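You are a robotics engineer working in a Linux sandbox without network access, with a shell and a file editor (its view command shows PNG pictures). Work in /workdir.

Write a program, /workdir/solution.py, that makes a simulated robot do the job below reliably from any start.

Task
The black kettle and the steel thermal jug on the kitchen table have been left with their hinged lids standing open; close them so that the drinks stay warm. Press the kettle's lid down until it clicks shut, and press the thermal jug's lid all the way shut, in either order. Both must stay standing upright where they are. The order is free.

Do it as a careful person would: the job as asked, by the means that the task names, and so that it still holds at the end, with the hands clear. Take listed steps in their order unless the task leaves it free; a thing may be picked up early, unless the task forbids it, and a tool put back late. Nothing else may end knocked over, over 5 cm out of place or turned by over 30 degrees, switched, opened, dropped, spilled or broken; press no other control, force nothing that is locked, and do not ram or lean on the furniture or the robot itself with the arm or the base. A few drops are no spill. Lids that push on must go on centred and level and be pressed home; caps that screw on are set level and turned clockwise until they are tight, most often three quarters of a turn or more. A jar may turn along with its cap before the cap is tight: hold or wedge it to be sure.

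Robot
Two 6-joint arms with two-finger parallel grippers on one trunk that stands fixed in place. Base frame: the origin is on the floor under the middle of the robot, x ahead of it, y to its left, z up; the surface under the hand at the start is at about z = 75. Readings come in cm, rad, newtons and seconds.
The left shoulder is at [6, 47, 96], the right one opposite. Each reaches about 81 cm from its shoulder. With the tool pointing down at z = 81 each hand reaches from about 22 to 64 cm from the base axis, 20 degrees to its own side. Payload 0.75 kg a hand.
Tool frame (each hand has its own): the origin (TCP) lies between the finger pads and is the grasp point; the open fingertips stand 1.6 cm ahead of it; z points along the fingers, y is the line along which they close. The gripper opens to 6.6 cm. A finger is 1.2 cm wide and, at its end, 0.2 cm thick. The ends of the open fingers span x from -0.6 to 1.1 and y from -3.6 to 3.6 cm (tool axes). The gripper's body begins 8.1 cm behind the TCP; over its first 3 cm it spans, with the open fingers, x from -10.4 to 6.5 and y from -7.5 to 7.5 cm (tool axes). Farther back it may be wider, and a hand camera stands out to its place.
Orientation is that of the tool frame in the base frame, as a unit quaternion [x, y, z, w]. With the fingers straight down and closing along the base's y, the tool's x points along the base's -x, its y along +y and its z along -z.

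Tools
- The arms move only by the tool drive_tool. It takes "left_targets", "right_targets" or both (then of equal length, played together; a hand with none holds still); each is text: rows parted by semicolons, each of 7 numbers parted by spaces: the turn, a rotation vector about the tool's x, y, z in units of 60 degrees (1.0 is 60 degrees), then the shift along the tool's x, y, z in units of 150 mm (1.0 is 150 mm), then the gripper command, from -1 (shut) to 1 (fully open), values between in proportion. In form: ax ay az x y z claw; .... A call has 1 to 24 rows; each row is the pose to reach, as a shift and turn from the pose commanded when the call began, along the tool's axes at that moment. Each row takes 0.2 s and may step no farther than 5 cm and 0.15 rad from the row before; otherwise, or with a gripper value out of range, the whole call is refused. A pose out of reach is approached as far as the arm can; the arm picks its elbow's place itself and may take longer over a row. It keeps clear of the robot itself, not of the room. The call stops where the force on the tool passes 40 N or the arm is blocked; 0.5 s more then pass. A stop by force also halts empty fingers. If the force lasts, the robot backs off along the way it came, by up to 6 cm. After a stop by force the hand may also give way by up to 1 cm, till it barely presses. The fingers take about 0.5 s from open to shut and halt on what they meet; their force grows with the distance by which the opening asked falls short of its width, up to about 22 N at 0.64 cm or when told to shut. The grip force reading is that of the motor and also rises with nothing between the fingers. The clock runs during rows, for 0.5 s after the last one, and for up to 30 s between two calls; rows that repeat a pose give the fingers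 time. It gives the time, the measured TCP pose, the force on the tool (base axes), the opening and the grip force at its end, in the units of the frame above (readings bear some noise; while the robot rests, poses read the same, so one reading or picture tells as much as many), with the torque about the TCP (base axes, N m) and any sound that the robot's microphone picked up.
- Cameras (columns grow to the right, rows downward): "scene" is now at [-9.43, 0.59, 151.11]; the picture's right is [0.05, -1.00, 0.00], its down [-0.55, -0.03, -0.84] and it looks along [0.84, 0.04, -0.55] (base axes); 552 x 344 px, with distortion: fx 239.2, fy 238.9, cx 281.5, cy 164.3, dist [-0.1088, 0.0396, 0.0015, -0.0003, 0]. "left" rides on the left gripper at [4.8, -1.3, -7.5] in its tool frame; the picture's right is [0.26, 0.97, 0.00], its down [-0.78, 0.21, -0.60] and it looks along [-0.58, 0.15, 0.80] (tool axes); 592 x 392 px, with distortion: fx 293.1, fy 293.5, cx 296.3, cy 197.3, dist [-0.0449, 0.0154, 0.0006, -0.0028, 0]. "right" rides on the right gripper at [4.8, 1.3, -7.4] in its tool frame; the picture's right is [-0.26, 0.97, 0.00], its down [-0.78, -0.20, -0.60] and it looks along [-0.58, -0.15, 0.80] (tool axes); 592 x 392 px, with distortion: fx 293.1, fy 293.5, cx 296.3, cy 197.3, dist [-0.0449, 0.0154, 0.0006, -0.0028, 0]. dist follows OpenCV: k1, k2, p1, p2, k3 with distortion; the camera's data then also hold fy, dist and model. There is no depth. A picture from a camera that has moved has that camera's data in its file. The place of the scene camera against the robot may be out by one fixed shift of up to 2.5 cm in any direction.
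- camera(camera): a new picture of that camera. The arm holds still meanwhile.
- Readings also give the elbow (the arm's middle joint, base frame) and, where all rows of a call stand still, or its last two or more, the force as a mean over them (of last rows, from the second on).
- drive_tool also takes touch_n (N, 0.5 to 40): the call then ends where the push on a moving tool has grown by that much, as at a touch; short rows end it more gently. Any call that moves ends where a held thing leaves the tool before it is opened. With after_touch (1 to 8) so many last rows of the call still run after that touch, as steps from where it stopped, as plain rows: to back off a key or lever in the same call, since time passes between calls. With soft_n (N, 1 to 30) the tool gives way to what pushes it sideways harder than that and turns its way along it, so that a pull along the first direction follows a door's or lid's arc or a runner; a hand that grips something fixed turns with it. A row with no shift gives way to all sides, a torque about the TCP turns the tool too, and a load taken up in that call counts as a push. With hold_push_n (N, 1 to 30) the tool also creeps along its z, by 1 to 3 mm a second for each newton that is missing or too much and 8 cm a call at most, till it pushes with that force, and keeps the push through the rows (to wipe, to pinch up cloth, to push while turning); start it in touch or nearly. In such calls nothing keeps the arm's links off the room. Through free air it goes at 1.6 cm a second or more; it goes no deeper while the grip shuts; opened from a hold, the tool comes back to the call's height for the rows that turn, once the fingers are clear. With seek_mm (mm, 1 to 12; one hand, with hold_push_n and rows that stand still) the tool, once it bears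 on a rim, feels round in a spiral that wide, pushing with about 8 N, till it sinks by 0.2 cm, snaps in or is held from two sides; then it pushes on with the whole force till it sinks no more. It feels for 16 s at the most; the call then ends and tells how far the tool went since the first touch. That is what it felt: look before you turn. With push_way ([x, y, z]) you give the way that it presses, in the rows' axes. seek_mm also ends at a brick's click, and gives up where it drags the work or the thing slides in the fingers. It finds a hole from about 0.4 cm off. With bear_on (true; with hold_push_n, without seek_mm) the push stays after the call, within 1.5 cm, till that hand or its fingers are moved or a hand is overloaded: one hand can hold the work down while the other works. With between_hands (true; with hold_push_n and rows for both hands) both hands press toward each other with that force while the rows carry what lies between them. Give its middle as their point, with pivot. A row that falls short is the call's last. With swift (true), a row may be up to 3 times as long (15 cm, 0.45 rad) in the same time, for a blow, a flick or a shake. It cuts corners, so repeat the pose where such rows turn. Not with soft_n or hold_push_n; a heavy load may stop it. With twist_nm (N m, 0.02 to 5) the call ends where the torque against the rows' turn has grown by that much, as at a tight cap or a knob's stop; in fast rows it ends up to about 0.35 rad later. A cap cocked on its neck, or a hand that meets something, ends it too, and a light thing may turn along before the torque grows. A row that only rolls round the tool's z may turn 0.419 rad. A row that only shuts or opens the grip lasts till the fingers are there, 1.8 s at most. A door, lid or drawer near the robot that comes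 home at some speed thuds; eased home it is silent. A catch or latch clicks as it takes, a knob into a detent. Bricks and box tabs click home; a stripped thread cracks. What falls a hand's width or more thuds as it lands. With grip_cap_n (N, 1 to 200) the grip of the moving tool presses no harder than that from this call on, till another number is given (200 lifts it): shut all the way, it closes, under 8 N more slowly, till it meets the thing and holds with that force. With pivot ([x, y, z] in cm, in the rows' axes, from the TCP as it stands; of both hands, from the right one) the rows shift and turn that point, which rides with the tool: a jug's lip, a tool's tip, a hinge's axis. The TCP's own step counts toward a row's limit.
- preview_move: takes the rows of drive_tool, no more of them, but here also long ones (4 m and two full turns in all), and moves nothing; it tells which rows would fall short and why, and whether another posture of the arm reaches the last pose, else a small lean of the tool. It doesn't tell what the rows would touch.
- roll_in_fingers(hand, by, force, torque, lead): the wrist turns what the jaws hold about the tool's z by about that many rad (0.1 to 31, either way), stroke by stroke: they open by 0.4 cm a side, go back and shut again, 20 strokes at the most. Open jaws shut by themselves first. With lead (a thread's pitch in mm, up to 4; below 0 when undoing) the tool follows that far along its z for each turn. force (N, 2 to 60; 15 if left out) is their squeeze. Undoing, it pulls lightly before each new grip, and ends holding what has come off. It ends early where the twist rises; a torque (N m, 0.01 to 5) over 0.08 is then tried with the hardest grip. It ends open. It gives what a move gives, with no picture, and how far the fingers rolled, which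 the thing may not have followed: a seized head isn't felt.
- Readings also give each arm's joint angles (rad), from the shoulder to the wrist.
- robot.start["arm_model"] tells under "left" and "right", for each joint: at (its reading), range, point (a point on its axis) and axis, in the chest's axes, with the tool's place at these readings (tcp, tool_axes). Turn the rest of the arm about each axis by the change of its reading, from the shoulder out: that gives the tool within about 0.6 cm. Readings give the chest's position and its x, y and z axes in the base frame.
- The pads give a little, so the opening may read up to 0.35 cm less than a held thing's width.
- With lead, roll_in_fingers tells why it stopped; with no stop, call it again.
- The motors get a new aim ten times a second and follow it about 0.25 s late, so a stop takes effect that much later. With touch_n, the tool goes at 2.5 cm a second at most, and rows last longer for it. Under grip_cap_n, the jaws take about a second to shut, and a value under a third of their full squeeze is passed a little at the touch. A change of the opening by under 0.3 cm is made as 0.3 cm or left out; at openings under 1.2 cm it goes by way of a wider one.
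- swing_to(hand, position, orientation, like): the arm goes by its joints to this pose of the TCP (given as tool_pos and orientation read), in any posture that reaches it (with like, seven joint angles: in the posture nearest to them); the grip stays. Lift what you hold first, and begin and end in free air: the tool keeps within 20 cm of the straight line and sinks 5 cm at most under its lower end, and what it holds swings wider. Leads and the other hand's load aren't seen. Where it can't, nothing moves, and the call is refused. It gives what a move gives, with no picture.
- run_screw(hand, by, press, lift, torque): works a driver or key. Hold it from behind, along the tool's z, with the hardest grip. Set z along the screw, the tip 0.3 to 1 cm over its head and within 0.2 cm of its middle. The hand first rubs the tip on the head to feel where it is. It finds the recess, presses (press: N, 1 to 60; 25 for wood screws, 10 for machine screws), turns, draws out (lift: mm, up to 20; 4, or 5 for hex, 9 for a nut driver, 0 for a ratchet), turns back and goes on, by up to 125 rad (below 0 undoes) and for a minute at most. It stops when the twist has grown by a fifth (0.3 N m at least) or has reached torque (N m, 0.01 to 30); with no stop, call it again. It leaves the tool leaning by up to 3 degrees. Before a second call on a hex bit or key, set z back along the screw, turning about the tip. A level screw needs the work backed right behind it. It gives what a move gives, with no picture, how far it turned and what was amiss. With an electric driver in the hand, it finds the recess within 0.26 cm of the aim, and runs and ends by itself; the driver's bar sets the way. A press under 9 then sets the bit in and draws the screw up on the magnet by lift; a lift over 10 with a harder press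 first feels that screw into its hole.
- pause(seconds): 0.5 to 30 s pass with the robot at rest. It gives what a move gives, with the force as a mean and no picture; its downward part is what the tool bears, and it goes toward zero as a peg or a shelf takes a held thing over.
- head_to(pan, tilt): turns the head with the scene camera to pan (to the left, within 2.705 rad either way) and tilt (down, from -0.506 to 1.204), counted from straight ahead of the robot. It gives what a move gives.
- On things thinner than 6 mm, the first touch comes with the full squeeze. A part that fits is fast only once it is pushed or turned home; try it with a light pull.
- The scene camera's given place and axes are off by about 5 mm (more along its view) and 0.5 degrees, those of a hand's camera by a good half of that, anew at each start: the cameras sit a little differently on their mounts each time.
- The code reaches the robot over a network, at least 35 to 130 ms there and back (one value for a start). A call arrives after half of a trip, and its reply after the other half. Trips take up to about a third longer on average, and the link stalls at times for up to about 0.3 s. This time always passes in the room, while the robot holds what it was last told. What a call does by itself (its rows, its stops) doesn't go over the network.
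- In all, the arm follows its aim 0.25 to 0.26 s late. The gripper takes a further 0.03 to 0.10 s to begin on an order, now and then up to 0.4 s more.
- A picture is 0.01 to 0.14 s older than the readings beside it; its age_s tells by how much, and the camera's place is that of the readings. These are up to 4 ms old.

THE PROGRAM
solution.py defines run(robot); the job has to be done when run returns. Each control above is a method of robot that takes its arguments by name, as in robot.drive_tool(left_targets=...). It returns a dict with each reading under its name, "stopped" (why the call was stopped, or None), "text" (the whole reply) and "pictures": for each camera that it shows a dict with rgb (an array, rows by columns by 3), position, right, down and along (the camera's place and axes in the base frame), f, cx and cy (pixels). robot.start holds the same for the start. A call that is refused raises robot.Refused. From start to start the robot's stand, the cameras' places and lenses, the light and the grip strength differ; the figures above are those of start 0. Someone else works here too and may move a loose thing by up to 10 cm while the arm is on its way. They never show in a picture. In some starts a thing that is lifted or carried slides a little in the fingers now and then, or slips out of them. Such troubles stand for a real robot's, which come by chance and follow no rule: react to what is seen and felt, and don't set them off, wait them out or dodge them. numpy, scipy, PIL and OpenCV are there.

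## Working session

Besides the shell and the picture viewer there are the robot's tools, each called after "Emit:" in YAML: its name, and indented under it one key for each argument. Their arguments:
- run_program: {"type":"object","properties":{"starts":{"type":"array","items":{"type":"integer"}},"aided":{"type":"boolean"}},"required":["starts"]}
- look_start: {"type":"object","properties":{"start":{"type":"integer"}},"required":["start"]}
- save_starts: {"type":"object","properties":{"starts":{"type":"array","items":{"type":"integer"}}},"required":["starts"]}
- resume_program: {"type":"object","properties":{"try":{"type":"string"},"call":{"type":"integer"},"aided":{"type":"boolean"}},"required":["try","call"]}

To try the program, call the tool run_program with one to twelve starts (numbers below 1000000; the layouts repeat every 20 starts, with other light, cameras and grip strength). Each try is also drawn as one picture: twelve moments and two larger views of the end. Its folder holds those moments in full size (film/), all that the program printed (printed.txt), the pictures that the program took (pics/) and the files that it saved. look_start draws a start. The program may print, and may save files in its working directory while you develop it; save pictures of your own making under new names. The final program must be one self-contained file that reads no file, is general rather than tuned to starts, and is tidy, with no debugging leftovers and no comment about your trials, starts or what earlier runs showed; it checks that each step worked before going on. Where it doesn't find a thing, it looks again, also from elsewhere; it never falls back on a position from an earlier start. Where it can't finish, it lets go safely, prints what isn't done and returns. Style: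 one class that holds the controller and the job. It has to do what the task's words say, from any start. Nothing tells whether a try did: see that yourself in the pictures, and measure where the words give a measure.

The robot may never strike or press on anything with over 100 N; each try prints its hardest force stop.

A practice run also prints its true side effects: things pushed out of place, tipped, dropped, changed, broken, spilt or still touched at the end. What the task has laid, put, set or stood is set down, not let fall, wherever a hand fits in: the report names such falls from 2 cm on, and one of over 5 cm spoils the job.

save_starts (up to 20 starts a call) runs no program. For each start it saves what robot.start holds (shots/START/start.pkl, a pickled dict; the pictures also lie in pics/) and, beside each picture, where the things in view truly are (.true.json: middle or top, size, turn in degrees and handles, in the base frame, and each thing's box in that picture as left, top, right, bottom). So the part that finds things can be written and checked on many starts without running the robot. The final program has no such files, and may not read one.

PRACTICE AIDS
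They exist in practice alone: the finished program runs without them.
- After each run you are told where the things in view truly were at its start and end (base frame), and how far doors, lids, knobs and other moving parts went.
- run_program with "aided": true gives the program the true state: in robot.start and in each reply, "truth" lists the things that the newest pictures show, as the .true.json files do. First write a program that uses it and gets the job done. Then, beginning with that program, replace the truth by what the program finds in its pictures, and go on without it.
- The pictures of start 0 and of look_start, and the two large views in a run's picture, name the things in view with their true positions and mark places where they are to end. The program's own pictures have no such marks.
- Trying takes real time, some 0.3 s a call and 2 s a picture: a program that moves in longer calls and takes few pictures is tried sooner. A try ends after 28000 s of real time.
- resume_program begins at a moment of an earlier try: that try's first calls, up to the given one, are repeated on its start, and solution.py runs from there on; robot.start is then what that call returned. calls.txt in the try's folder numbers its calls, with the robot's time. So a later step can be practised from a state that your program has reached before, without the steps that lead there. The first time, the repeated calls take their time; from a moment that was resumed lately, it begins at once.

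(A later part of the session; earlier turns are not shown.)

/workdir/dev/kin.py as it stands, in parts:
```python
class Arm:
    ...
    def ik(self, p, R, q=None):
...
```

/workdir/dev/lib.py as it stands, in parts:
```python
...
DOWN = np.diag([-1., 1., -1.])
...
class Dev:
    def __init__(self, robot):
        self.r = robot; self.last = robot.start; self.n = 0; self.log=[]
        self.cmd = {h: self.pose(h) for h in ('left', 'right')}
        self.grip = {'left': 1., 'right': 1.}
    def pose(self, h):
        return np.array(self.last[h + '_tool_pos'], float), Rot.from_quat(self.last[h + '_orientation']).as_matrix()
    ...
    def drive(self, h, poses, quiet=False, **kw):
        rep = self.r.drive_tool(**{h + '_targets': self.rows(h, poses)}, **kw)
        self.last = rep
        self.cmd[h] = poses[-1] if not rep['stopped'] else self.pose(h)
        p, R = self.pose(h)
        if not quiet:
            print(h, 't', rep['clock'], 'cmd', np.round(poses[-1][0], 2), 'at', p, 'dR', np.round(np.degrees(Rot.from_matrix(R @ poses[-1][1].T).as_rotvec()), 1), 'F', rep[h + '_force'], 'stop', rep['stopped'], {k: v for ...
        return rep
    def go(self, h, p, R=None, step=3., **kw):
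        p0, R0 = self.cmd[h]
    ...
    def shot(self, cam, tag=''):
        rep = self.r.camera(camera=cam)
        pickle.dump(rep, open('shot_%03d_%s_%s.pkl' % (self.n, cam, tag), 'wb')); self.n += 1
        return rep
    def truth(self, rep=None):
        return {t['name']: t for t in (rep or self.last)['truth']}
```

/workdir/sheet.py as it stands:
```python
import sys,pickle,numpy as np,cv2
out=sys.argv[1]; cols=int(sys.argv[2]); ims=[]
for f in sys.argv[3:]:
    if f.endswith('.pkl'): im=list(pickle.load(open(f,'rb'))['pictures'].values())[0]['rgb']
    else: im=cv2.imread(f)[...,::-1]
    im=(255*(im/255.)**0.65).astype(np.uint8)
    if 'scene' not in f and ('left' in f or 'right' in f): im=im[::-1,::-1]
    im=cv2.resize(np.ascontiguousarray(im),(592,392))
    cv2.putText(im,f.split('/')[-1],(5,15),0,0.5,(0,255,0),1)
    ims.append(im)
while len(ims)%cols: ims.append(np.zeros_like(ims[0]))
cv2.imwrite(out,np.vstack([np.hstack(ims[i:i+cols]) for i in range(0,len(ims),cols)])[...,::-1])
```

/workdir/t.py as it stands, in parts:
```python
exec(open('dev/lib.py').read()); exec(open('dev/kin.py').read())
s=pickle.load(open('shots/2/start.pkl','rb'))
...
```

```bash
cd /workdir; R=runs/004_start2; head -48 $R/printed.txt | cut -c1-220; ls $R; cat > csheet.py <<'E'
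import sys,pickle,numpy as np,cv2
out=sys.argv[1]; cols=int(sys.argv[2]); x0,y0,x1,y1=map(int,sys.argv[3].split(',')); k=float(sys.argv[4]); ims=[]
for f in sys.argv[5:]:
    if f.endswith('.pkl'): im=list(pickle.load(open(f,'rb'))['pictures'].values())[0]['rgb']
    else: im=cv2.imread(f)[...,::-1]
    im=(255*(im[y0:y1,x0:x1]/255.)**0.65).astype(np.uint8)
    im=cv2.resize(np.ascontiguousarray(im),None,fx=k,fy=k,interpolation=cv2.INTER_CUBIC)
    cv2.putText(im,f.split('/')[-1],(5,15),0,0.5,(0,255,0),1)
    ims.append(im)
while len(ims)%cols: ims.append(np.zeros_like(ims[0]))
cv2.imwrite(out,np.vstack([np.hstack(ims[i:i+cols]) for i in range(0,len(ims),cols)])[...,::-1])
E
python3 csheet.py pics/s.png 4 170,40,400,240 1.7 $(ls $R/*scene*.pkl | grep -v "hi\|a20\|_up")
```

```text
left t 2.6 cmd [ 30.  40. 116.] at [ 30.47  39.89 115.73] dR [-0.6  0.5 -0. ] F [12.6, -4.7, 8.3] stop None {}
(array([ 0.92212867,  0.58848282,  0.52097954, -0.01846008,  1.71896621,
       -0.65501785]), np.float64(0.002339018785005787), np.float64(0.4801437929701924))
(array([ 0.92213364,  0.46781309,  0.94473443, -0.01848988,  1.41591377,
       -0.64944466]), np.float64(0.002873684325126131), np.float64(0.7539169136875956))
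(array([ 0.72704968,  0.14661423,  1.69322165,  0.04991883,  0.99144818,
       -0.86527764]), np.float64(0.00031691382708253716), np.float64(1.075115774278026))
right t 7.0 cmd [ 39.28  -3.7  112.  ] at [ 39.09  -3.87 112.26] dR [ 0.   0.2 -0.4] F [-15.8, -20.0, -14.3] stop None {}
right t 8.3 cmd [ 39.28  -3.7  105.81] at [ 39.41  -3.44 104.25] dR [-1.4  1.2 -0. ] F [16.0, 22.6, 7.7] stop None {}
     kettle lid 81.9 [[39.5, -11.7, 85.2], 90.0, 0] [] []
right t 10.4 cmd [ 39.28  -8.16 105.18] at [ 39.36  -7.97 103.93] dR [-1.   1.1 -0.3] F [14.7, 17.4, 5.0] stop None {}
     kettle lid 77.9 [[39.6, -11.7, 85.2], 90.0, 0] [] []
right t 12.2 cmd [ 39.28 -11.26 104.51] at [ 39.34 -11.07 103.38] dR [-0.9  1.2 -0.1] F [13.7, 15.5, 4.4] stop None {}
     kettle lid 2.7 [[39.5, -11.7, 85.2], 90.0, 0] [] []
right t 14.0 cmd [ 39.28 -13.69 102.92] at [ 39.39 -13.56 101.94] dR [-0.7  1.1 -0.2] F [13.7, 14.1, 4.0] stop None {}
     kettle lid 2.7 [[39.5, -11.7, 85.2], 90.0, 0] [] []
right t 15.8 cmd [ 39.28 -15.43 100.6 ] at [ 39.31 -15.29  99.68] dR [-0.7  1.2 -0.2] F [11.8, 13.3, 3.4] stop None {}
     kettle lid 2.7 [[39.5, -11.7, 85.2], 90.0, 0] [] []
right t 17.6 cmd [ 39.28 -16.06  98.97] at [ 39.27 -15.77  98.93] dR [ 0.3  0.5 -0.3] F [10.1, 11.5, 8.7] stop None {}
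     kettle lid 2.2 [[39.6, -11.7, 85.2], 90.0, 0] [] []
right t 20.3 cmd [ 39.28 -16.06  98.97] at [ 39.27 -15.78  98.9 ] dR [ 0.9 -0.1 -0.3] F [8.3, 10.3, 10.4] stop None {}
 , tilt: [0.0, 0.848]
     kettle lid 1.9 [[39.6, -11.7, 85.2], 90.0, 0] [] []
right t 22.9 cmd [ 39.28 -16.06  98.97] at [ 39.4  -15.7   98.66] dR [ 1.5 -0.8 -0.4] F [6.2, 8.4, 16.0] stop None {}
 , tilt: [0.0, 0.848]
heard: click
     kettle lid -0.0 [[39.7, -11.6, 85.1], 90.0, 0] ['heard: click'] ['heard']
right t 25.4 cmd [ 39.28 -16.06  98.97] at [ 39.42 -15.69  98.68] dR [ 2.1 -1.5 -0.4] F [3.7, 4.5, 22.0] stop None {}
 , tilt: [0.0, 0.848]
     kettle lid -0.0 [[39.7, -11.5, 85.1], 90.0, 0] [] []
right t 28.0 cmd [ 39.28 -16.06  98.97] at [ 39.61 -15.59  98.71] dR [ 3.2 -2.5 -0.5] F [4.1, 3.1, 32.9] stop None {}
 , tilt: [0.0, 0.848]
     kettle lid -0.0 [[39.9, -11.3, 85.1], 90.0, 0] [] []
right t 29.8 cmd [ 39.61 -15.59 110.71] at [ 39.72 -15.69 107.74] dR [-2.8  2.5  0.3] F [-11.5, -12.0, -8.5] stop None {}
     kettle lid -0.0 [[39.8, -11.4, 85.2], 91.0, 0] [] []
right t 33.4 cmd [ 30. -40. 114.] at [ 31.   -39.53 112.4 ] dR [-3.   3.2  0.9] F [10.0, 1.8, 4.5] stop None {}
(array([ 0.69442515,  0.38004774,  0.8462872 ,  0.00747715,  1.77619097,
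       -1.19057399]), np.float64(0.001141143764936532), np.float64(0.42291903048040824))
(array([ 0.69442551,  0.31319159,  1.23065108,  0.00737005,  1.45871257,
       -1.19293651]), np.float64(0.00047197623104639755), np.float64(0.7403974322123446))
(array([ 0.89777927,  0.52523968,  1.17603824, -0.02160004,  1.30266096,
       -0.98499447]), np.float64(0.0016697825400952444), np.float64(0.6964903238303228))
left t 37.1 cmd [ 42.52  16.37 112.  ] at [ 42.52  16.79 112.29] dR [-0.5 -0.2  0.5] F [-17.6, 15.0, -14.9] stop None {}
left t 38.4 cmd [ 42.52  16.37 103.73] at [ 42.81  16.33 102.49] dR [0.8 1.5 0.4] F [19.8, -14.6, 5.0] stop None {}
     jug lid 75.0 [[41.1, 11.3, 84.0], 72.0, 0] [] []
left t 40.5 cmd [ 41.17  12.23 102.57] at [ 41.04  12.63 102.88] dR [-0.4  0.3  0.1] F [-14.2, 14.7, -6.8] stop None {}
     jug lid 75.0 [[41.1, 11.3, 84.0], 72.0, 0] [] []
left t 42.3 cmd [ 40.56  10.34 101.91] at [ 40.52  10.74 102.29] dR [-0.3  0.1  0.1] F [-14.6, 16.4, -6.4] stop None {}
calls.txt
film
film.png
pics
printed.txt
shot_000_right_hi.pkl
shot_001_scene_hi.pkl
shot_002_right_p0.pkl
shot_003_scene_p0.pkl
shot_004_scene_a60.pkl
shot_005_scene_a40.pkl
shot_006_scene_a20.pkl
shot_007_scene_a8.pkl
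shot_008_right_low.pkl
shot_009_scene_press.pkl
shot_010_right_press.pkl
shot_011_scene_up.pkl
shot_012_right_up.pkl
shot_013_left_hi.pkl
shot_014_scene_hi.pkl
shot_015_left_p0.pkl
shot_016_scene_p0.pkl
shot_017_scene_a60.pkl
shot_018_scene_a40.pkl
shot_019_scene_a20.pkl
shot_020_scene_a8.pkl
shot_021_left_low.pkl
shot_022_scene_press.pkl
shot_023_left_press.pkl
shot_024_scene_up.pkl
shot_025_left_up.pkl
shot_026_scene_end.pkl
solution.py
```

View /workdir/pics/s.png

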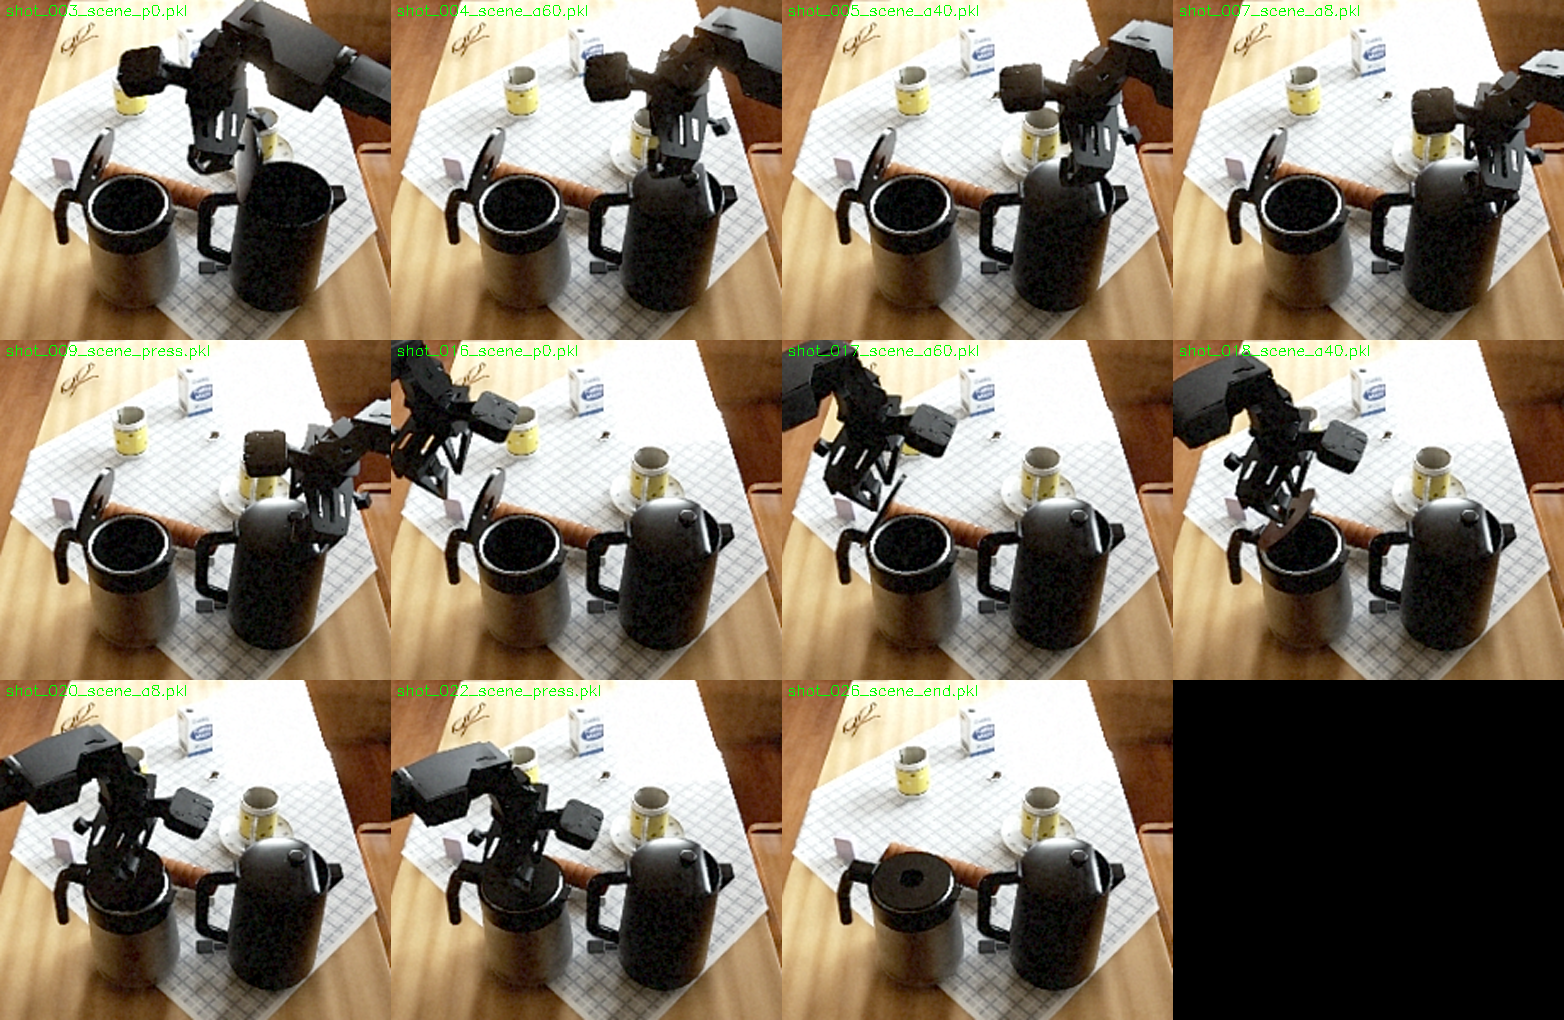

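```bash
cd /workdir; R=runs/004_start2; python3 sheet.py pics/s.png 3 $R/shot_000* $R/shot_002* $R/shot_012* $R/shot_013* $R/shot_015* $R/shot_025*
```

```text
(no output)
```

View /workdir/pics/s.png

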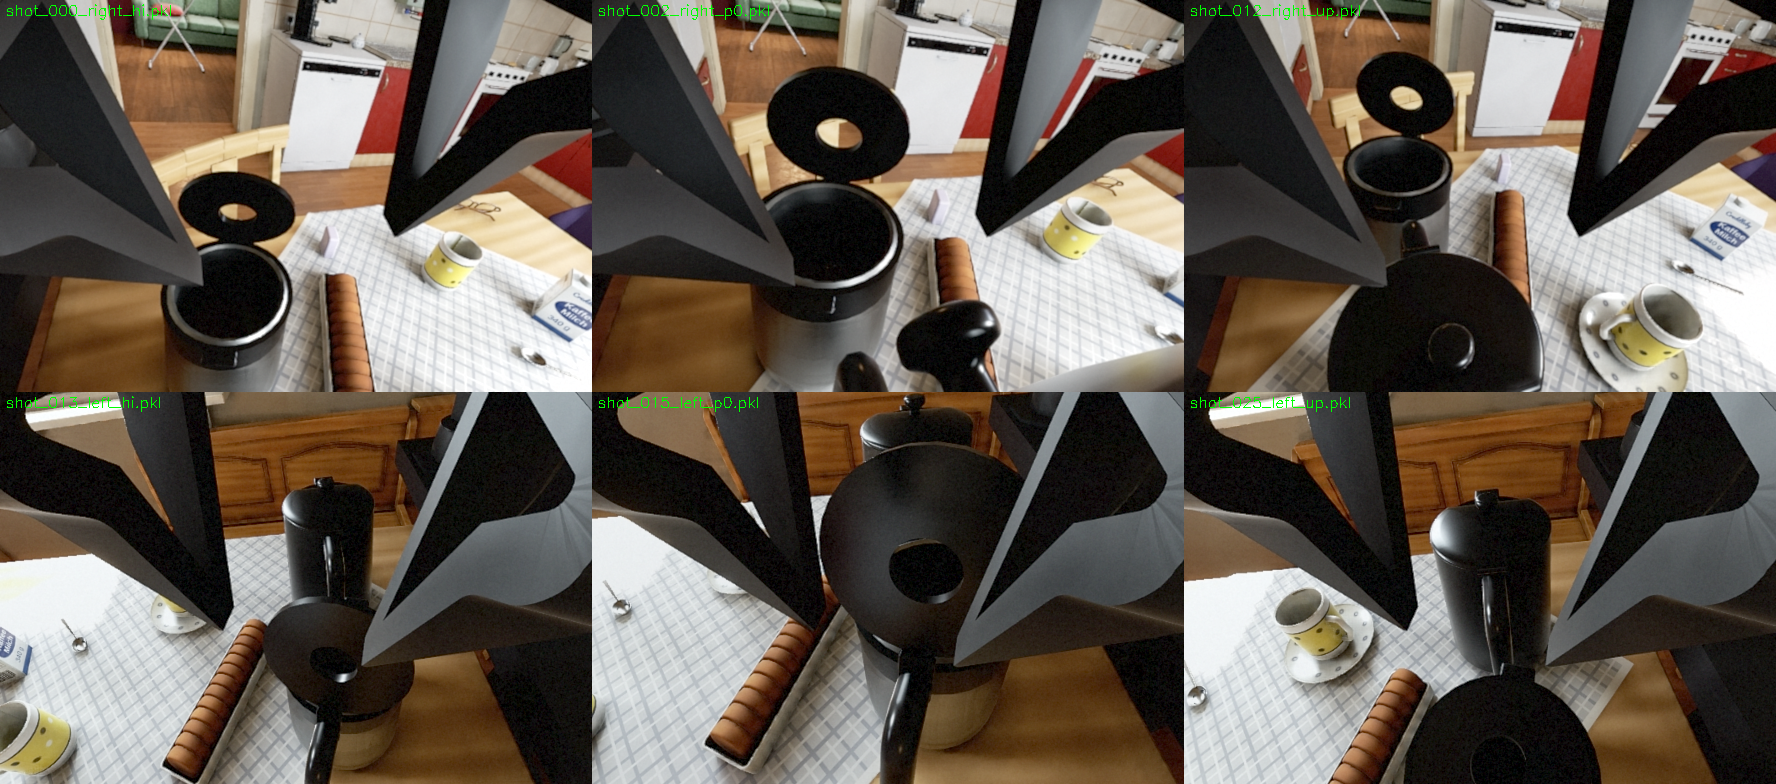

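```bash
cd /workdir; python3 - <<'E'
s=open('dev/lib.py').read()
s=s.replace("""        p, R = self.pose(h)
        if not quiet:""","""        p, R = self.pose(h)
        if 'hold_push_n' in kw or np.linalg.norm(p - self.cmd[h][0]) > 2.2: self.cmd[h] = (p, R)
        self.watch(rep)
        if 'heard' in rep: print('HEARD', rep['heard'])
        if not quiet:""")
s=s.replace("""    def truth(self""","""    def watch(self, rep):
        for t in rep.get('truth', []):
            o = self.known.get(t['name'])
            if o and 'yaw' in t and (np.linalg.norm(np.subtract(o['centre'], t['centre'])) > .5): print('MOVED', t['name'], o['centre'], o['yaw'], t['centre'], t['yaw'], rep.get('clock'))
            self.known[t['name']] = t
    def truth(self""")
s=s.replace("self.log=[]","self.known={}; self.watch(robot.start)")
s=s.replace("""        pickle.dump(rep,""","""        self.watch(rep); rep['state'] = {k: v for k, v in self.last.items() if k not in ('pictures', 'truth', 'text')}; rep['known'] = dict(self.known)
        pickle.dump(rep,""")
open('dev/lib.py','w').write(s)
E
cat > dev/ex3.py <<'E'
Z=np.array([0,0,1.])
def frame(u, lean, leandir):
    x = u
    R = np.column_stack([x, np.cross(-Z, x), -Z])
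    ax = np.cross(-Z, leandir); ax /= np.linalg.norm(ax)
    return Rot.from_rotvec(ax * np.radians(lean)).as_matrix() @ R
def state(d, name, body):
    t = d.known
    print('    ', name, t.get(name, {}).get('now'), [t.get(body, {}).get(k) for k in ('centre', 'yaw', 'tilt')])
def close(d, robot, hand, name, body, r, h, back, grip, forces):
    arm = Arm(robot.start, hand)
    sh = np.array([6, 47 if hand == 'left' else -47, 0])
    def geo():
        t = d.known[name]
        piv = np.array(t['pivot']); ax = np.array(t['axis']); ax /= np.linalg.norm(ax); u = np.cross(Z, ax)
        ld = (piv - sh) * [1, 1, 0]; ld /= np.linalg.norm(ld)
        return t, piv, u, ld
    def view(tag):
        t, piv, u, ld = geo()
        c = piv + back * u
        for k, w in enumerate([np.array([1., 0, 0]), ld]):
            p = c - 12 * w; p[2] = piv[2] + 18.5
            R = frame(-w, 0, w)
            if arm.ik(p, R)[1] > .1: R = frame(-w, 10, ld)
            d.go(hand, p, R, quiet=True); d.shot(hand, tag + 'view%d' % k); d.shot('scene', tag + 'view%d' % k)
            if tag: break
    view('')
    for _ in range(3):
        t, piv, u, ld = geo()
        def P(th, hh=h):
            c, s = np.cos(np.radians(th)), np.sin(np.radians(th))
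            return piv + r * (c * u + s * Z) + hh * (-s * u + c * Z) - 1.6 * R[:, 2]
        for lean in range(0, 50, 5):
            R = frame(-u, lean, ld)
            p0 = P(t['now'], h + 4.5)
            hi = p0.copy(); hi[2] = 112
            q, e, m = arm.ik(hi, R)
            if e < .1 and m > .3: break
        print('lean', lean, q)
        d.go(hand, hi, R); d.shot(hand, 'hi'); d.shot('scene', 'hi')
        if np.linalg.norm(geo()[1] - piv) < .5: break
    d.grip[hand] = grip
    d.go(hand, p0, R); d.shot('scene', 'p0'); state(d, name, body)
    d.go(hand, P(t['now']), R, step=.7); state(d, name, body)
    for a, b in [(t['now'], 45), (45, 10)]:
        d.drive(hand, [(P(th), R) for th in np.linspace(a, b, 9)[1:]]); state(d, name, body)
        if b == 45: d.shot('scene', 'mid')
    d.drive(hand, [(P(th), R) for th in np.linspace(10, -4, 21)[1:]]); state(d, name, body)
    for f in forces:
        rep = d.drive(hand, [d.cmd[hand]] * 8, hold_push_n=f, push_way=list(R.T @ -Z)); print('force', f); state(d, name, body)
        if 'click' in str(rep.get('heard')): break
    d.cmd[hand] = d.pose(hand)
    d.grip[hand] = 1
    p = d.pose(hand)[0]; p[2] = 112
    d.go(hand, p, R); state(d, name, body)
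    view('shut')
def run(robot):
    d = Dev(robot)
    robot.head_to(pan=0.0, tilt=0.85)
    d.go('left', [28, 36, 114], DOWN, quiet=True)
    d.go('right', [28, -36, 114], DOWN, quiet=True)
    d.shot('scene', 'first')
    close(d, robot, 'right', 'kettle lid', 'kettle', 8.3, 1., 6.6, 1, (6, 9, 12, 16, 20))
    d.go('right', [28, -36, 114], DOWN, quiet=True)
    close(d, robot, 'left', 'jug lid', 'thermal jug', 8., .6, 5.7, .4, (3, 6))
    d.go('left', [28, 36, 114], DOWN, quiet=True); d.shot('scene', 'end')
E
cat dev/lib.py dev/kin.py dev/ex3.py > solution.py
```

```text
(no output)
```

Emit:
run_program:
  starts: [0,1,3,4,5,6,7,8,9,10,11,12]
  aided: true

```text
start 0: the program ran to its end; ended at 79 s after 54 calls; force stops 1, the hardest at 42 N; side effects: none; picture: runs/005_start0/film.png
truly, at the start (base frame, cm): kettle lid middle [39.5, -3.5, 101.5], turned to 81.9 degrees (shut 0.0, open 82.0); jug lid middle [41.4, 17.3, 97.1], turned to 75.0 degrees (shut 0.0, open 75.0); thermal jug middle [41.1, 16.3, 84.0], turned 72.0 degrees; kettle middle [39.5, -6.7, 85.2], turned 90.0 degrees; kettle switch middle [39.5, 1.4, 77.3], turned to 0.0 degrees (shut 0.0, open 14.0)
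truly, at the end (base frame, cm): kettle lid middle [40.0, -8.4, 95.3], turned to -0.0 degrees (shut 0.0, open 82.0); jug lid middle [40.5, 14.3, 92.9], turned to -0.0 degrees (shut 0.0, open 75.0); thermal jug middle [41.0, 16.1, 84.0], turned 72.0 degrees; kettle middle [40.0, -6.2, 85.2], turned 91.0 degrees
truly, parts that move: kettle lid turns from 0 (shut) to 82 (open) degrees: 81.9 at the start, -0 to 81.9 on the way, -0 at the end; jug lid turns from 0 (shut) to 75 (open) degrees: 75 at the start, -0 to 75 on the way, -0 at the end; kettle switch turns from 0 (shut) to 14 (open) degrees: 0 at the start, 0 to 0 on the way, 0 at the end
6.9, 9.6, 77.8] 68.0 72.6
MOVED biscuit [56.9, 9.6, 77.8] 68.0 [53.0, -0.1, 77.8] 68.0 72.6
MOVED biscuit [53.0, -0.1, 77.8] 68.0 [57.5, 11.2, 77.8] 68.0 72.6
MOVED biscuit [57.5, 11.2, 77.8] 68.0 [58.2, 12.8, 77.8] 68.0 72.6
MOVED biscuit [58.2, 12.8, 77.8] 68.0 [58.8, 14.4, 77.8] 68.0 72.6
MOVED biscuit [58.8, 14.4, 77.8] 68.0 [59.5, 16.1, 77.8] 68.0 72.6
left t 72.6 cmd [ 39.42  10.86 112.  ] at [ 39.42  10.81 111.17] dR [0.8 0.5 0. ] F [-17.0, 20.1, -16.7] stop None {}
     jug lid -0.0 [[41.0, 16.1, 84.0], 72.0, 0]
MOVED biscuit [59.5, 16.1, 77.8] 68.0 [54.3, 3.1, 77.8] 68.0 76.5
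MOVED biscuit [54.3, 3.1, 77.8] 68.0 [53.6, 1.5, 77.8] 68.0 76.5
MOVED biscuit [53.6, 1.5, 77.8] 68.0 [54.9, 4.8, 77.8] 68.0 76.5
MOVED biscuit [54.9, 4.8, 77.8] 68.0 [53.0, -0.1, 77.8] 68.0 76.5
MOVED biscuit [53.0, -0.1, 77.8] 68.0 [55.6, 6.4, 77.8] 68.0 76.5
MOVED biscuit [55.6, 6.4, 77.8] 68.0 [56.2, 8.0, 77.8] 68.0 76.5
MOVED biscuit [56.2, 8.0, 77.8] 68.0 [56.9, 9.6, 77.8] 68.0 76.5
MOVED biscuit [56.9, 9.6, 77.8] 68.0 [57.5, 11.2, 77.8] 68.0 76.5
MOVED biscuit [57.5, 11.2, 77.8] 68.0 [58.2, 12.8, 77.8] 68.0 76.5
MOVED biscuit [58.2, 12.8, 77.8] 68.0 [58.8, 14.4, 77.8] 68.0 76.5
MOVED biscuit [58.8, 14.4, 77.8] 68.0 [54.3, 3.1, 77.8] 68.0 None
MOVED biscuit [54.3, 3.1, 77.8] 68.0 [53.6, 1.5, 77.8] 68.0 None
MOVED biscuit [53.6, 1.5, 77.8] 68.0 [54.9, 4.8, 77.8] 68.0 None
MOVED biscuit [54.9, 4.8, 77.8] 68.0 [53.0, -0.1, 77.8] 68.0 None
MOVED biscuit [53.0, -0.1, 77.8] 68.0 [55.6, 6.4, 77.8] 68.0 None
MOVED biscuit [55.6, 6.4, 77.8] 68.0 [56.2, 8.0, 77.8] 68.0 None
MOVED biscuit [56.2, 8.0, 77.8] 68.0 [56.9, 9.6, 77.8] 68.0 None
MOVED biscuit [56.9, 9.6, 77.8] 68.0 [57.5, 11.2, 77.8] 68.0 None
MOVED biscuit [57.5, 11.2, 77.8] 68.0 [58.2, 12.8, 77.8] 68.0 None
MOVED biscuit [58.2, 12.8, 77.8] 68.0 [58.8, 14.4, 77.8] 68.0 None
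MOVED biscuit [58.8, 14.4, 77.8] 68.0 [54.3, 3.1, 77.8] 68.0 None
MOVED biscuit [54.3, 3.1, 77.8] 68.0 [53.6, 1.5, 77.8] 68.0 None
MOVED biscuit [53.6, 1.5, 77.8] 68.0 [54.9, 4.8, 77.8] 68.0 None
MOVED biscuit [54.9, 4.8, 77.8] 68.0 [53.0, -0.1, 77.8] 68.0 None
MOVED biscuit [53.0, -0.1, 77.8] 68.0 [55.6, 6.4, 77.8] 68.0 None
MOVED biscuit [55.6, 6.4, 77.8] 68.0 [56.2, 8.0, 77.8] 68.0 None
MOVED biscuit [56.2, 8.0, 77.8] 68.0 [56.9, 9.6, 77.8] 68.0 None
MOVED biscuit [56.9, 9.6, 77.8] 68.0 [57.5, 11.2, 77.8] 68.0 None
MOVED biscuit [57.5, 11.2, 77.8] 68.0 [58.2, 12.8, 77.8] 68.0 None
MOVED biscuit [58.2, 12.8, 77.8] 68.0 [58.8, 14.4, 77.8] 68.0 None

start 1: the program ran to its end; ended at 76 s after 54 calls; force stops 0; side effects: none; picture: runs/005_start1/film.png
truly, at the start (base frame, cm): kettle lid middle [39.5, -13.5, 101.5], turned to 81.9 degrees (shut 0.0, open 82.0); jug lid middle [41.4, 7.3, 97.1], turned to 75.0 degrees (shut 0.0, open 75.0); kettle middle [39.5, -16.7, 85.2], turned 90.0 degrees; kettle switch middle [39.5, -8.6, 77.3], turned to 0.0 degrees (shut 0.0, open 14.0); thermal jug middle [41.1, 6.3, 84.0], turned 72.0 degrees
truly, at the end (base frame, cm): kettle lid middle [39.8, -18.6, 95.3], turned to -0.0 degrees (shut 0.0, open 82.0); jug lid middle [40.4, 4.5, 92.9], turned to -0.0 degrees (shut 0.0, open 75.0); kettle middle [39.8, -16.5, 85.2], turned 90.0 degrees
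truly, parts that move: kettle lid turns from 0 (shut) to 82 (open) degrees: 81.9 at the start, -0 to 81.9 on the way, -0 at the end; jug lid turns from 0 (shut) to 75 (open) degrees: 75 at the start, -0 to 75 on the way, -0 at the end; kettle switch turns from 0 (shut) to 14 (open) degrees: 0 at the start, 0 to 0 on the way, 0 at the end
0 69.4
MOVED biscuit [53.6, -8.5, 77.8] 68.0 [56.9, -0.4, 77.8] 68.0 69.4
MOVED biscuit [56.9, -0.4, 77.8] 68.0 [53.0, -10.1, 77.8] 68.0 69.4
MOVED biscuit [53.0, -10.1, 77.8] 68.0 [57.5, 1.2, 77.8] 68.0 69.4
MOVED biscuit [57.5, 1.2, 77.8] 68.0 [58.2, 2.8, 77.8] 68.0 69.4
MOVED biscuit [58.2, 2.8, 77.8] 68.0 [58.8, 4.4, 77.8] 68.0 69.4
left t 69.4 cmd [ 39.33   1.18 112.  ] at [ 39.17   1.15 104.63] dR [0.9 0.6 0.2] F [-7.2, 10.5, -3.2] stop None {}
     jug lid -0.0 [[41.0, 6.2, 84.0], 72.0, 0]
MOVED biscuit [58.8, 4.4, 77.8] 68.0 [54.3, -6.9, 77.8] 68.0 73.1
MOVED biscuit [54.3, -6.9, 77.8] 68.0 [53.6, -8.5, 77.8] 68.0 73.1
MOVED biscuit [53.6, -8.5, 77.8] 68.0 [54.9, -5.2, 77.8] 68.0 73.1
MOVED biscuit [54.9, -5.2, 77.8] 68.0 [53.0, -10.1, 77.8] 68.0 73.1
MOVED biscuit [53.0, -10.1, 77.8] 68.0 [55.6, -3.6, 77.8] 68.0 73.1
MOVED biscuit [55.6, -3.6, 77.8] 68.0 [56.2, -2.0, 77.8] 68.0 73.1
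MOVED biscuit [56.2, -2.0, 77.8] 68.0 [56.9, -0.4, 77.8] 68.0 73.1
MOVED biscuit [56.9, -0.4, 77.8] 68.0 [57.5, 1.2, 77.8] 68.0 73.1
MOVED biscuit [57.5, 1.2, 77.8] 68.0 [58.2, 2.8, 77.8] 68.0 73.1
MOVED biscuit [58.2, 2.8, 77.8] 68.0 [58.8, 4.4, 77.8] 68.0 73.1
MOVED biscuit [58.8, 4.4, 77.8] 68.0 [54.3, -6.9, 77.8] 68.0 None
MOVED biscuit [54.3, -6.9, 77.8] 68.0 [53.6, -8.5, 77.8] 68.0 None
MOVED biscuit [53.6, -8.5, 77.8] 68.0 [54.9, -5.2, 77.8] 68.0 None
MOVED biscuit [54.9, -5.2, 77.8] 68.0 [53.0, -10.1, 77.8] 68.0 None
MOVED biscuit [53.0, -10.1, 77.8] 68.0 [55.6, -3.6, 77.8] 68.0 None
MOVED biscuit [55.6, -3.6, 77.8] 68.0 [56.2, -2.0, 77.8] 68.0 None
MOVED biscuit [56.2, -2.0, 77.8] 68.0 [56.9, -0.4, 77.8] 68.0 None
MOVED biscuit [56.9, -0.4, 77.8] 68.0 [57.5, 1.2, 77.8] 68.0 None
MOVED biscuit [57.5, 1.2, 77.8] 68.0 [58.2, 2.8, 77.8] 68.0 None
MOVED biscuit [58.2, 2.8, 77.8] 68.0 [58.8, 4.4, 77.8] 68.0 None
MOVED biscuit [58.8, 4.4, 77.8] 68.0 [54.3, -6.9, 77.8] 68.0 None
MOVED biscuit [54.3, -6.9, 77.8] 68.0 [53.6, -8.5, 77.8] 68.0 None
MOVED biscuit [53.6, -8.5, 77.8] 68.0 [54.9, -5.2, 77.8] 68.0 None
MOVED biscuit [54.9, -5.2, 77.8] 68.0 [53.0, -10.1, 77.8] 68.0 None
MOVED biscuit [53.0, -10.1, 77.8] 68.0 [55.6, -3.6, 77.8] 68.0 None
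MOVED biscuit [55.6, -3.6, 77.8] 68.0 [56.2, -2.0, 77.8] 68.0 None
MOVED biscuit [56.2, -2.0, 77.8] 68.0 [56.9, -0.4, 77.8] 68.0 None
MOVED biscuit [56.9, -0.4, 77.8] 68.0 [57.5, 1.2, 77.8] 68.0 None
MOVED biscuit [57.5, 1.2, 77.8] 68.0 [58.2, 2.8, 77.8] 68.0 None
MOVED biscuit [58.2, 2.8, 77.8] 68.0 [58.8, 4.4, 77.8] 68.0 None

start 3: the program ran to its end; ended at 76 s after 54 calls; force stops 1, the hardest at 40 N; side effects: none; picture: runs/005_start3/film.png
truly, at the start (base frame, cm): kettle lid middle [39.5, -3.5, 101.5], turned to 81.9 degrees (shut 0.0, open 82.0); jug lid middle [41.4, 17.3, 97.1], turned to 75.0 degrees (shut 0.0, open 75.0); thermal jug middle [41.1, 16.3, 84.0], turned 72.0 degrees; kettle middle [39.5, -6.7, 85.2], turned 90.0 degrees; kettle switch middle [39.5, 1.4, 77.3], turned to 0.0 degrees (shut 0.0, open 14.0)
truly, at the end (base frame, cm): kettle lid middle [39.8, -8.6, 95.3], turned to -0.0 degrees (shut 0.0, open 82.0); jug lid middle [40.6, 14.4, 92.9], turned to -0.0 degrees (shut 0.0, open 75.0); thermal jug middle [41.2, 16.2, 84.0], turned 72.0 degrees; kettle middle [39.8, -6.4, 85.2], turned 91.0 degrees
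truly, parts that move: kettle lid turns from 0 (shut) to 82 (open) degrees: 81.9 at the start, -0 to 81.9 on the way, -0 at the end; jug lid turns from 0 (shut) to 75 (open) degrees: 75 at the start, -0 to 75 on the way, -0 at the end; kettle switch turns from 0 (shut) to 14 (open) degrees: 0 at the start, 0 to 0 on the way, 0 at the end
, -0.1, 77.8] 68.0 70.2
MOVED biscuit [53.0, -0.1, 77.8] 68.0 [56.9, 9.6, 77.8] 68.0 70.2
MOVED biscuit [56.9, 9.6, 77.8] 68.0 [57.5, 11.2, 77.8] 68.0 70.2
MOVED biscuit [57.5, 11.2, 77.8] 68.0 [58.2, 12.8, 77.8] 68.0 70.2
MOVED biscuit [58.2, 12.8, 77.8] 68.0 [58.8, 14.4, 77.8] 68.0 70.2
MOVED biscuit [58.8, 14.4, 77.8] 68.0 [59.5, 16.1, 77.8] 68.0 70.2
left t 70.2 cmd [ 39.28  10.68 112.  ] at [ 39.33  10.68 111.23] dR [ 0.9  0.7 -0.1] F [-15.4, 17.4, -13.9] stop None {}
     jug lid -0.0 [[41.2, 16.2, 84.0], 72.0, 0]
MOVED biscuit [59.5, 16.1, 77.8] 68.0 [53.6, 1.5, 77.8] 68.0 74.0
MOVED biscuit [53.6, 1.5, 77.8] 68.0 [54.3, 3.1, 77.8] 68.0 74.0
MOVED biscuit [54.3, 3.1, 77.8] 68.0 [53.0, -0.1, 77.8] 68.0 74.0
MOVED biscuit [53.0, -0.1, 77.8] 68.0 [54.9, 4.8, 77.8] 68.0 74.0
MOVED biscuit [54.9, 4.8, 77.8] 68.0 [55.6, 6.4, 77.8] 68.0 74.0
MOVED biscuit [55.6, 6.4, 77.8] 68.0 [56.2, 8.0, 77.8] 68.0 74.0
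MOVED biscuit [56.2, 8.0, 77.8] 68.0 [56.9, 9.6, 77.8] 68.0 74.0
MOVED biscuit [56.9, 9.6, 77.8] 68.0 [57.5, 11.2, 77.8] 68.0 74.0
MOVED biscuit [57.5, 11.2, 77.8] 68.0 [58.2, 12.8, 77.8] 68.0 74.0
MOVED biscuit [58.2, 12.8, 77.8] 68.0 [58.8, 14.4, 77.8] 68.0 74.0
MOVED biscuit [58.8, 14.4, 77.8] 68.0 [53.6, 1.5, 77.8] 68.0 None
MOVED biscuit [53.6, 1.5, 77.8] 68.0 [54.3, 3.1, 77.8] 68.0 None
MOVED biscuit [54.3, 3.1, 77.8] 68.0 [53.0, -0.1, 77.8] 68.0 None
MOVED biscuit [53.0, -0.1, 77.8] 68.0 [54.9, 4.8, 77.8] 68.0 None
MOVED biscuit [54.9, 4.8, 77.8] 68.0 [55.6, 6.4, 77.8] 68.0 None
MOVED biscuit [55.6, 6.4, 77.8] 68.0 [56.2, 8.0, 77.8] 68.0 None
MOVED biscuit [56.2, 8.0, 77.8] 68.0 [56.9, 9.6, 77.8] 68.0 None
MOVED biscuit [56.9, 9.6, 77.8] 68.0 [57.5, 11.2, 77.8] 68.0 None
MOVED biscuit [57.5, 11.2, 77.8] 68.0 [58.2, 12.8, 77.8] 68.0 None
MOVED biscuit [58.2, 12.8, 77.8] 68.0 [58.8, 14.4, 77.8] 68.0 None
MOVED biscuit [58.8, 14.4, 77.8] 68.0 [53.6, 1.5, 77.8] 68.0 None
MOVED biscuit [53.6, 1.5, 77.8] 68.0 [54.3, 3.1, 77.8] 68.0 None
MOVED biscuit [54.3, 3.1, 77.8] 68.0 [53.0, -0.1, 77.8] 68.0 None
MOVED biscuit [53.0, -0.1, 77.8] 68.0 [54.9, 4.8, 77.8] 68.0 None
MOVED biscuit [54.9, 4.8, 77.8] 68.0 [55.6, 6.4, 77.8] 68.0 None
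MOVED biscuit [55.6, 6.4, 77.8] 68.0 [56.2, 8.0, 77.8] 68.0 None
MOVED biscuit [56.2, 8.0, 77.8] 68.0 [56.9, 9.6, 77.8] 68.0 None
MOVED biscuit [56.9, 9.6, 77.8] 68.0 [57.5, 11.2, 77.8] 68.0 None
MOVED biscuit [57.5, 11.2, 77.8] 68.0 [58.2, 12.8, 77.8] 68.0 None
MOVED biscuit [58.2, 12.8, 77.8] 68.0 [58.8, 14.4, 77.8] 68.0 None

start 4: the program ran to its end; ended at 80 s after 54 calls; force stops 0; side effects: none; picture: runs/005_start4/film.png
truly, at the start (base frame, cm): kettle lid middle [39.5, -13.5, 101.5], turned to 81.9 degrees (shut 0.0, open 82.0); jug lid middle [41.4, 7.3, 97.1], turned to 75.0 degrees (shut 0.0, open 75.0); kettle middle [39.5, -16.7, 85.2], turned 90.0 degrees; thermal jug middle [41.1, 6.3, 84.0], turned 72.0 degrees; kettle switch middle [39.5, -8.6, 77.3], turned to 0.0 degrees (shut 0.0, open 14.0); biscuit middle [52.9, -10.1, 77.8], turned 68.0 degrees; biscuit middle [53.6, -8.5, 77.8], turned 68.0 degrees
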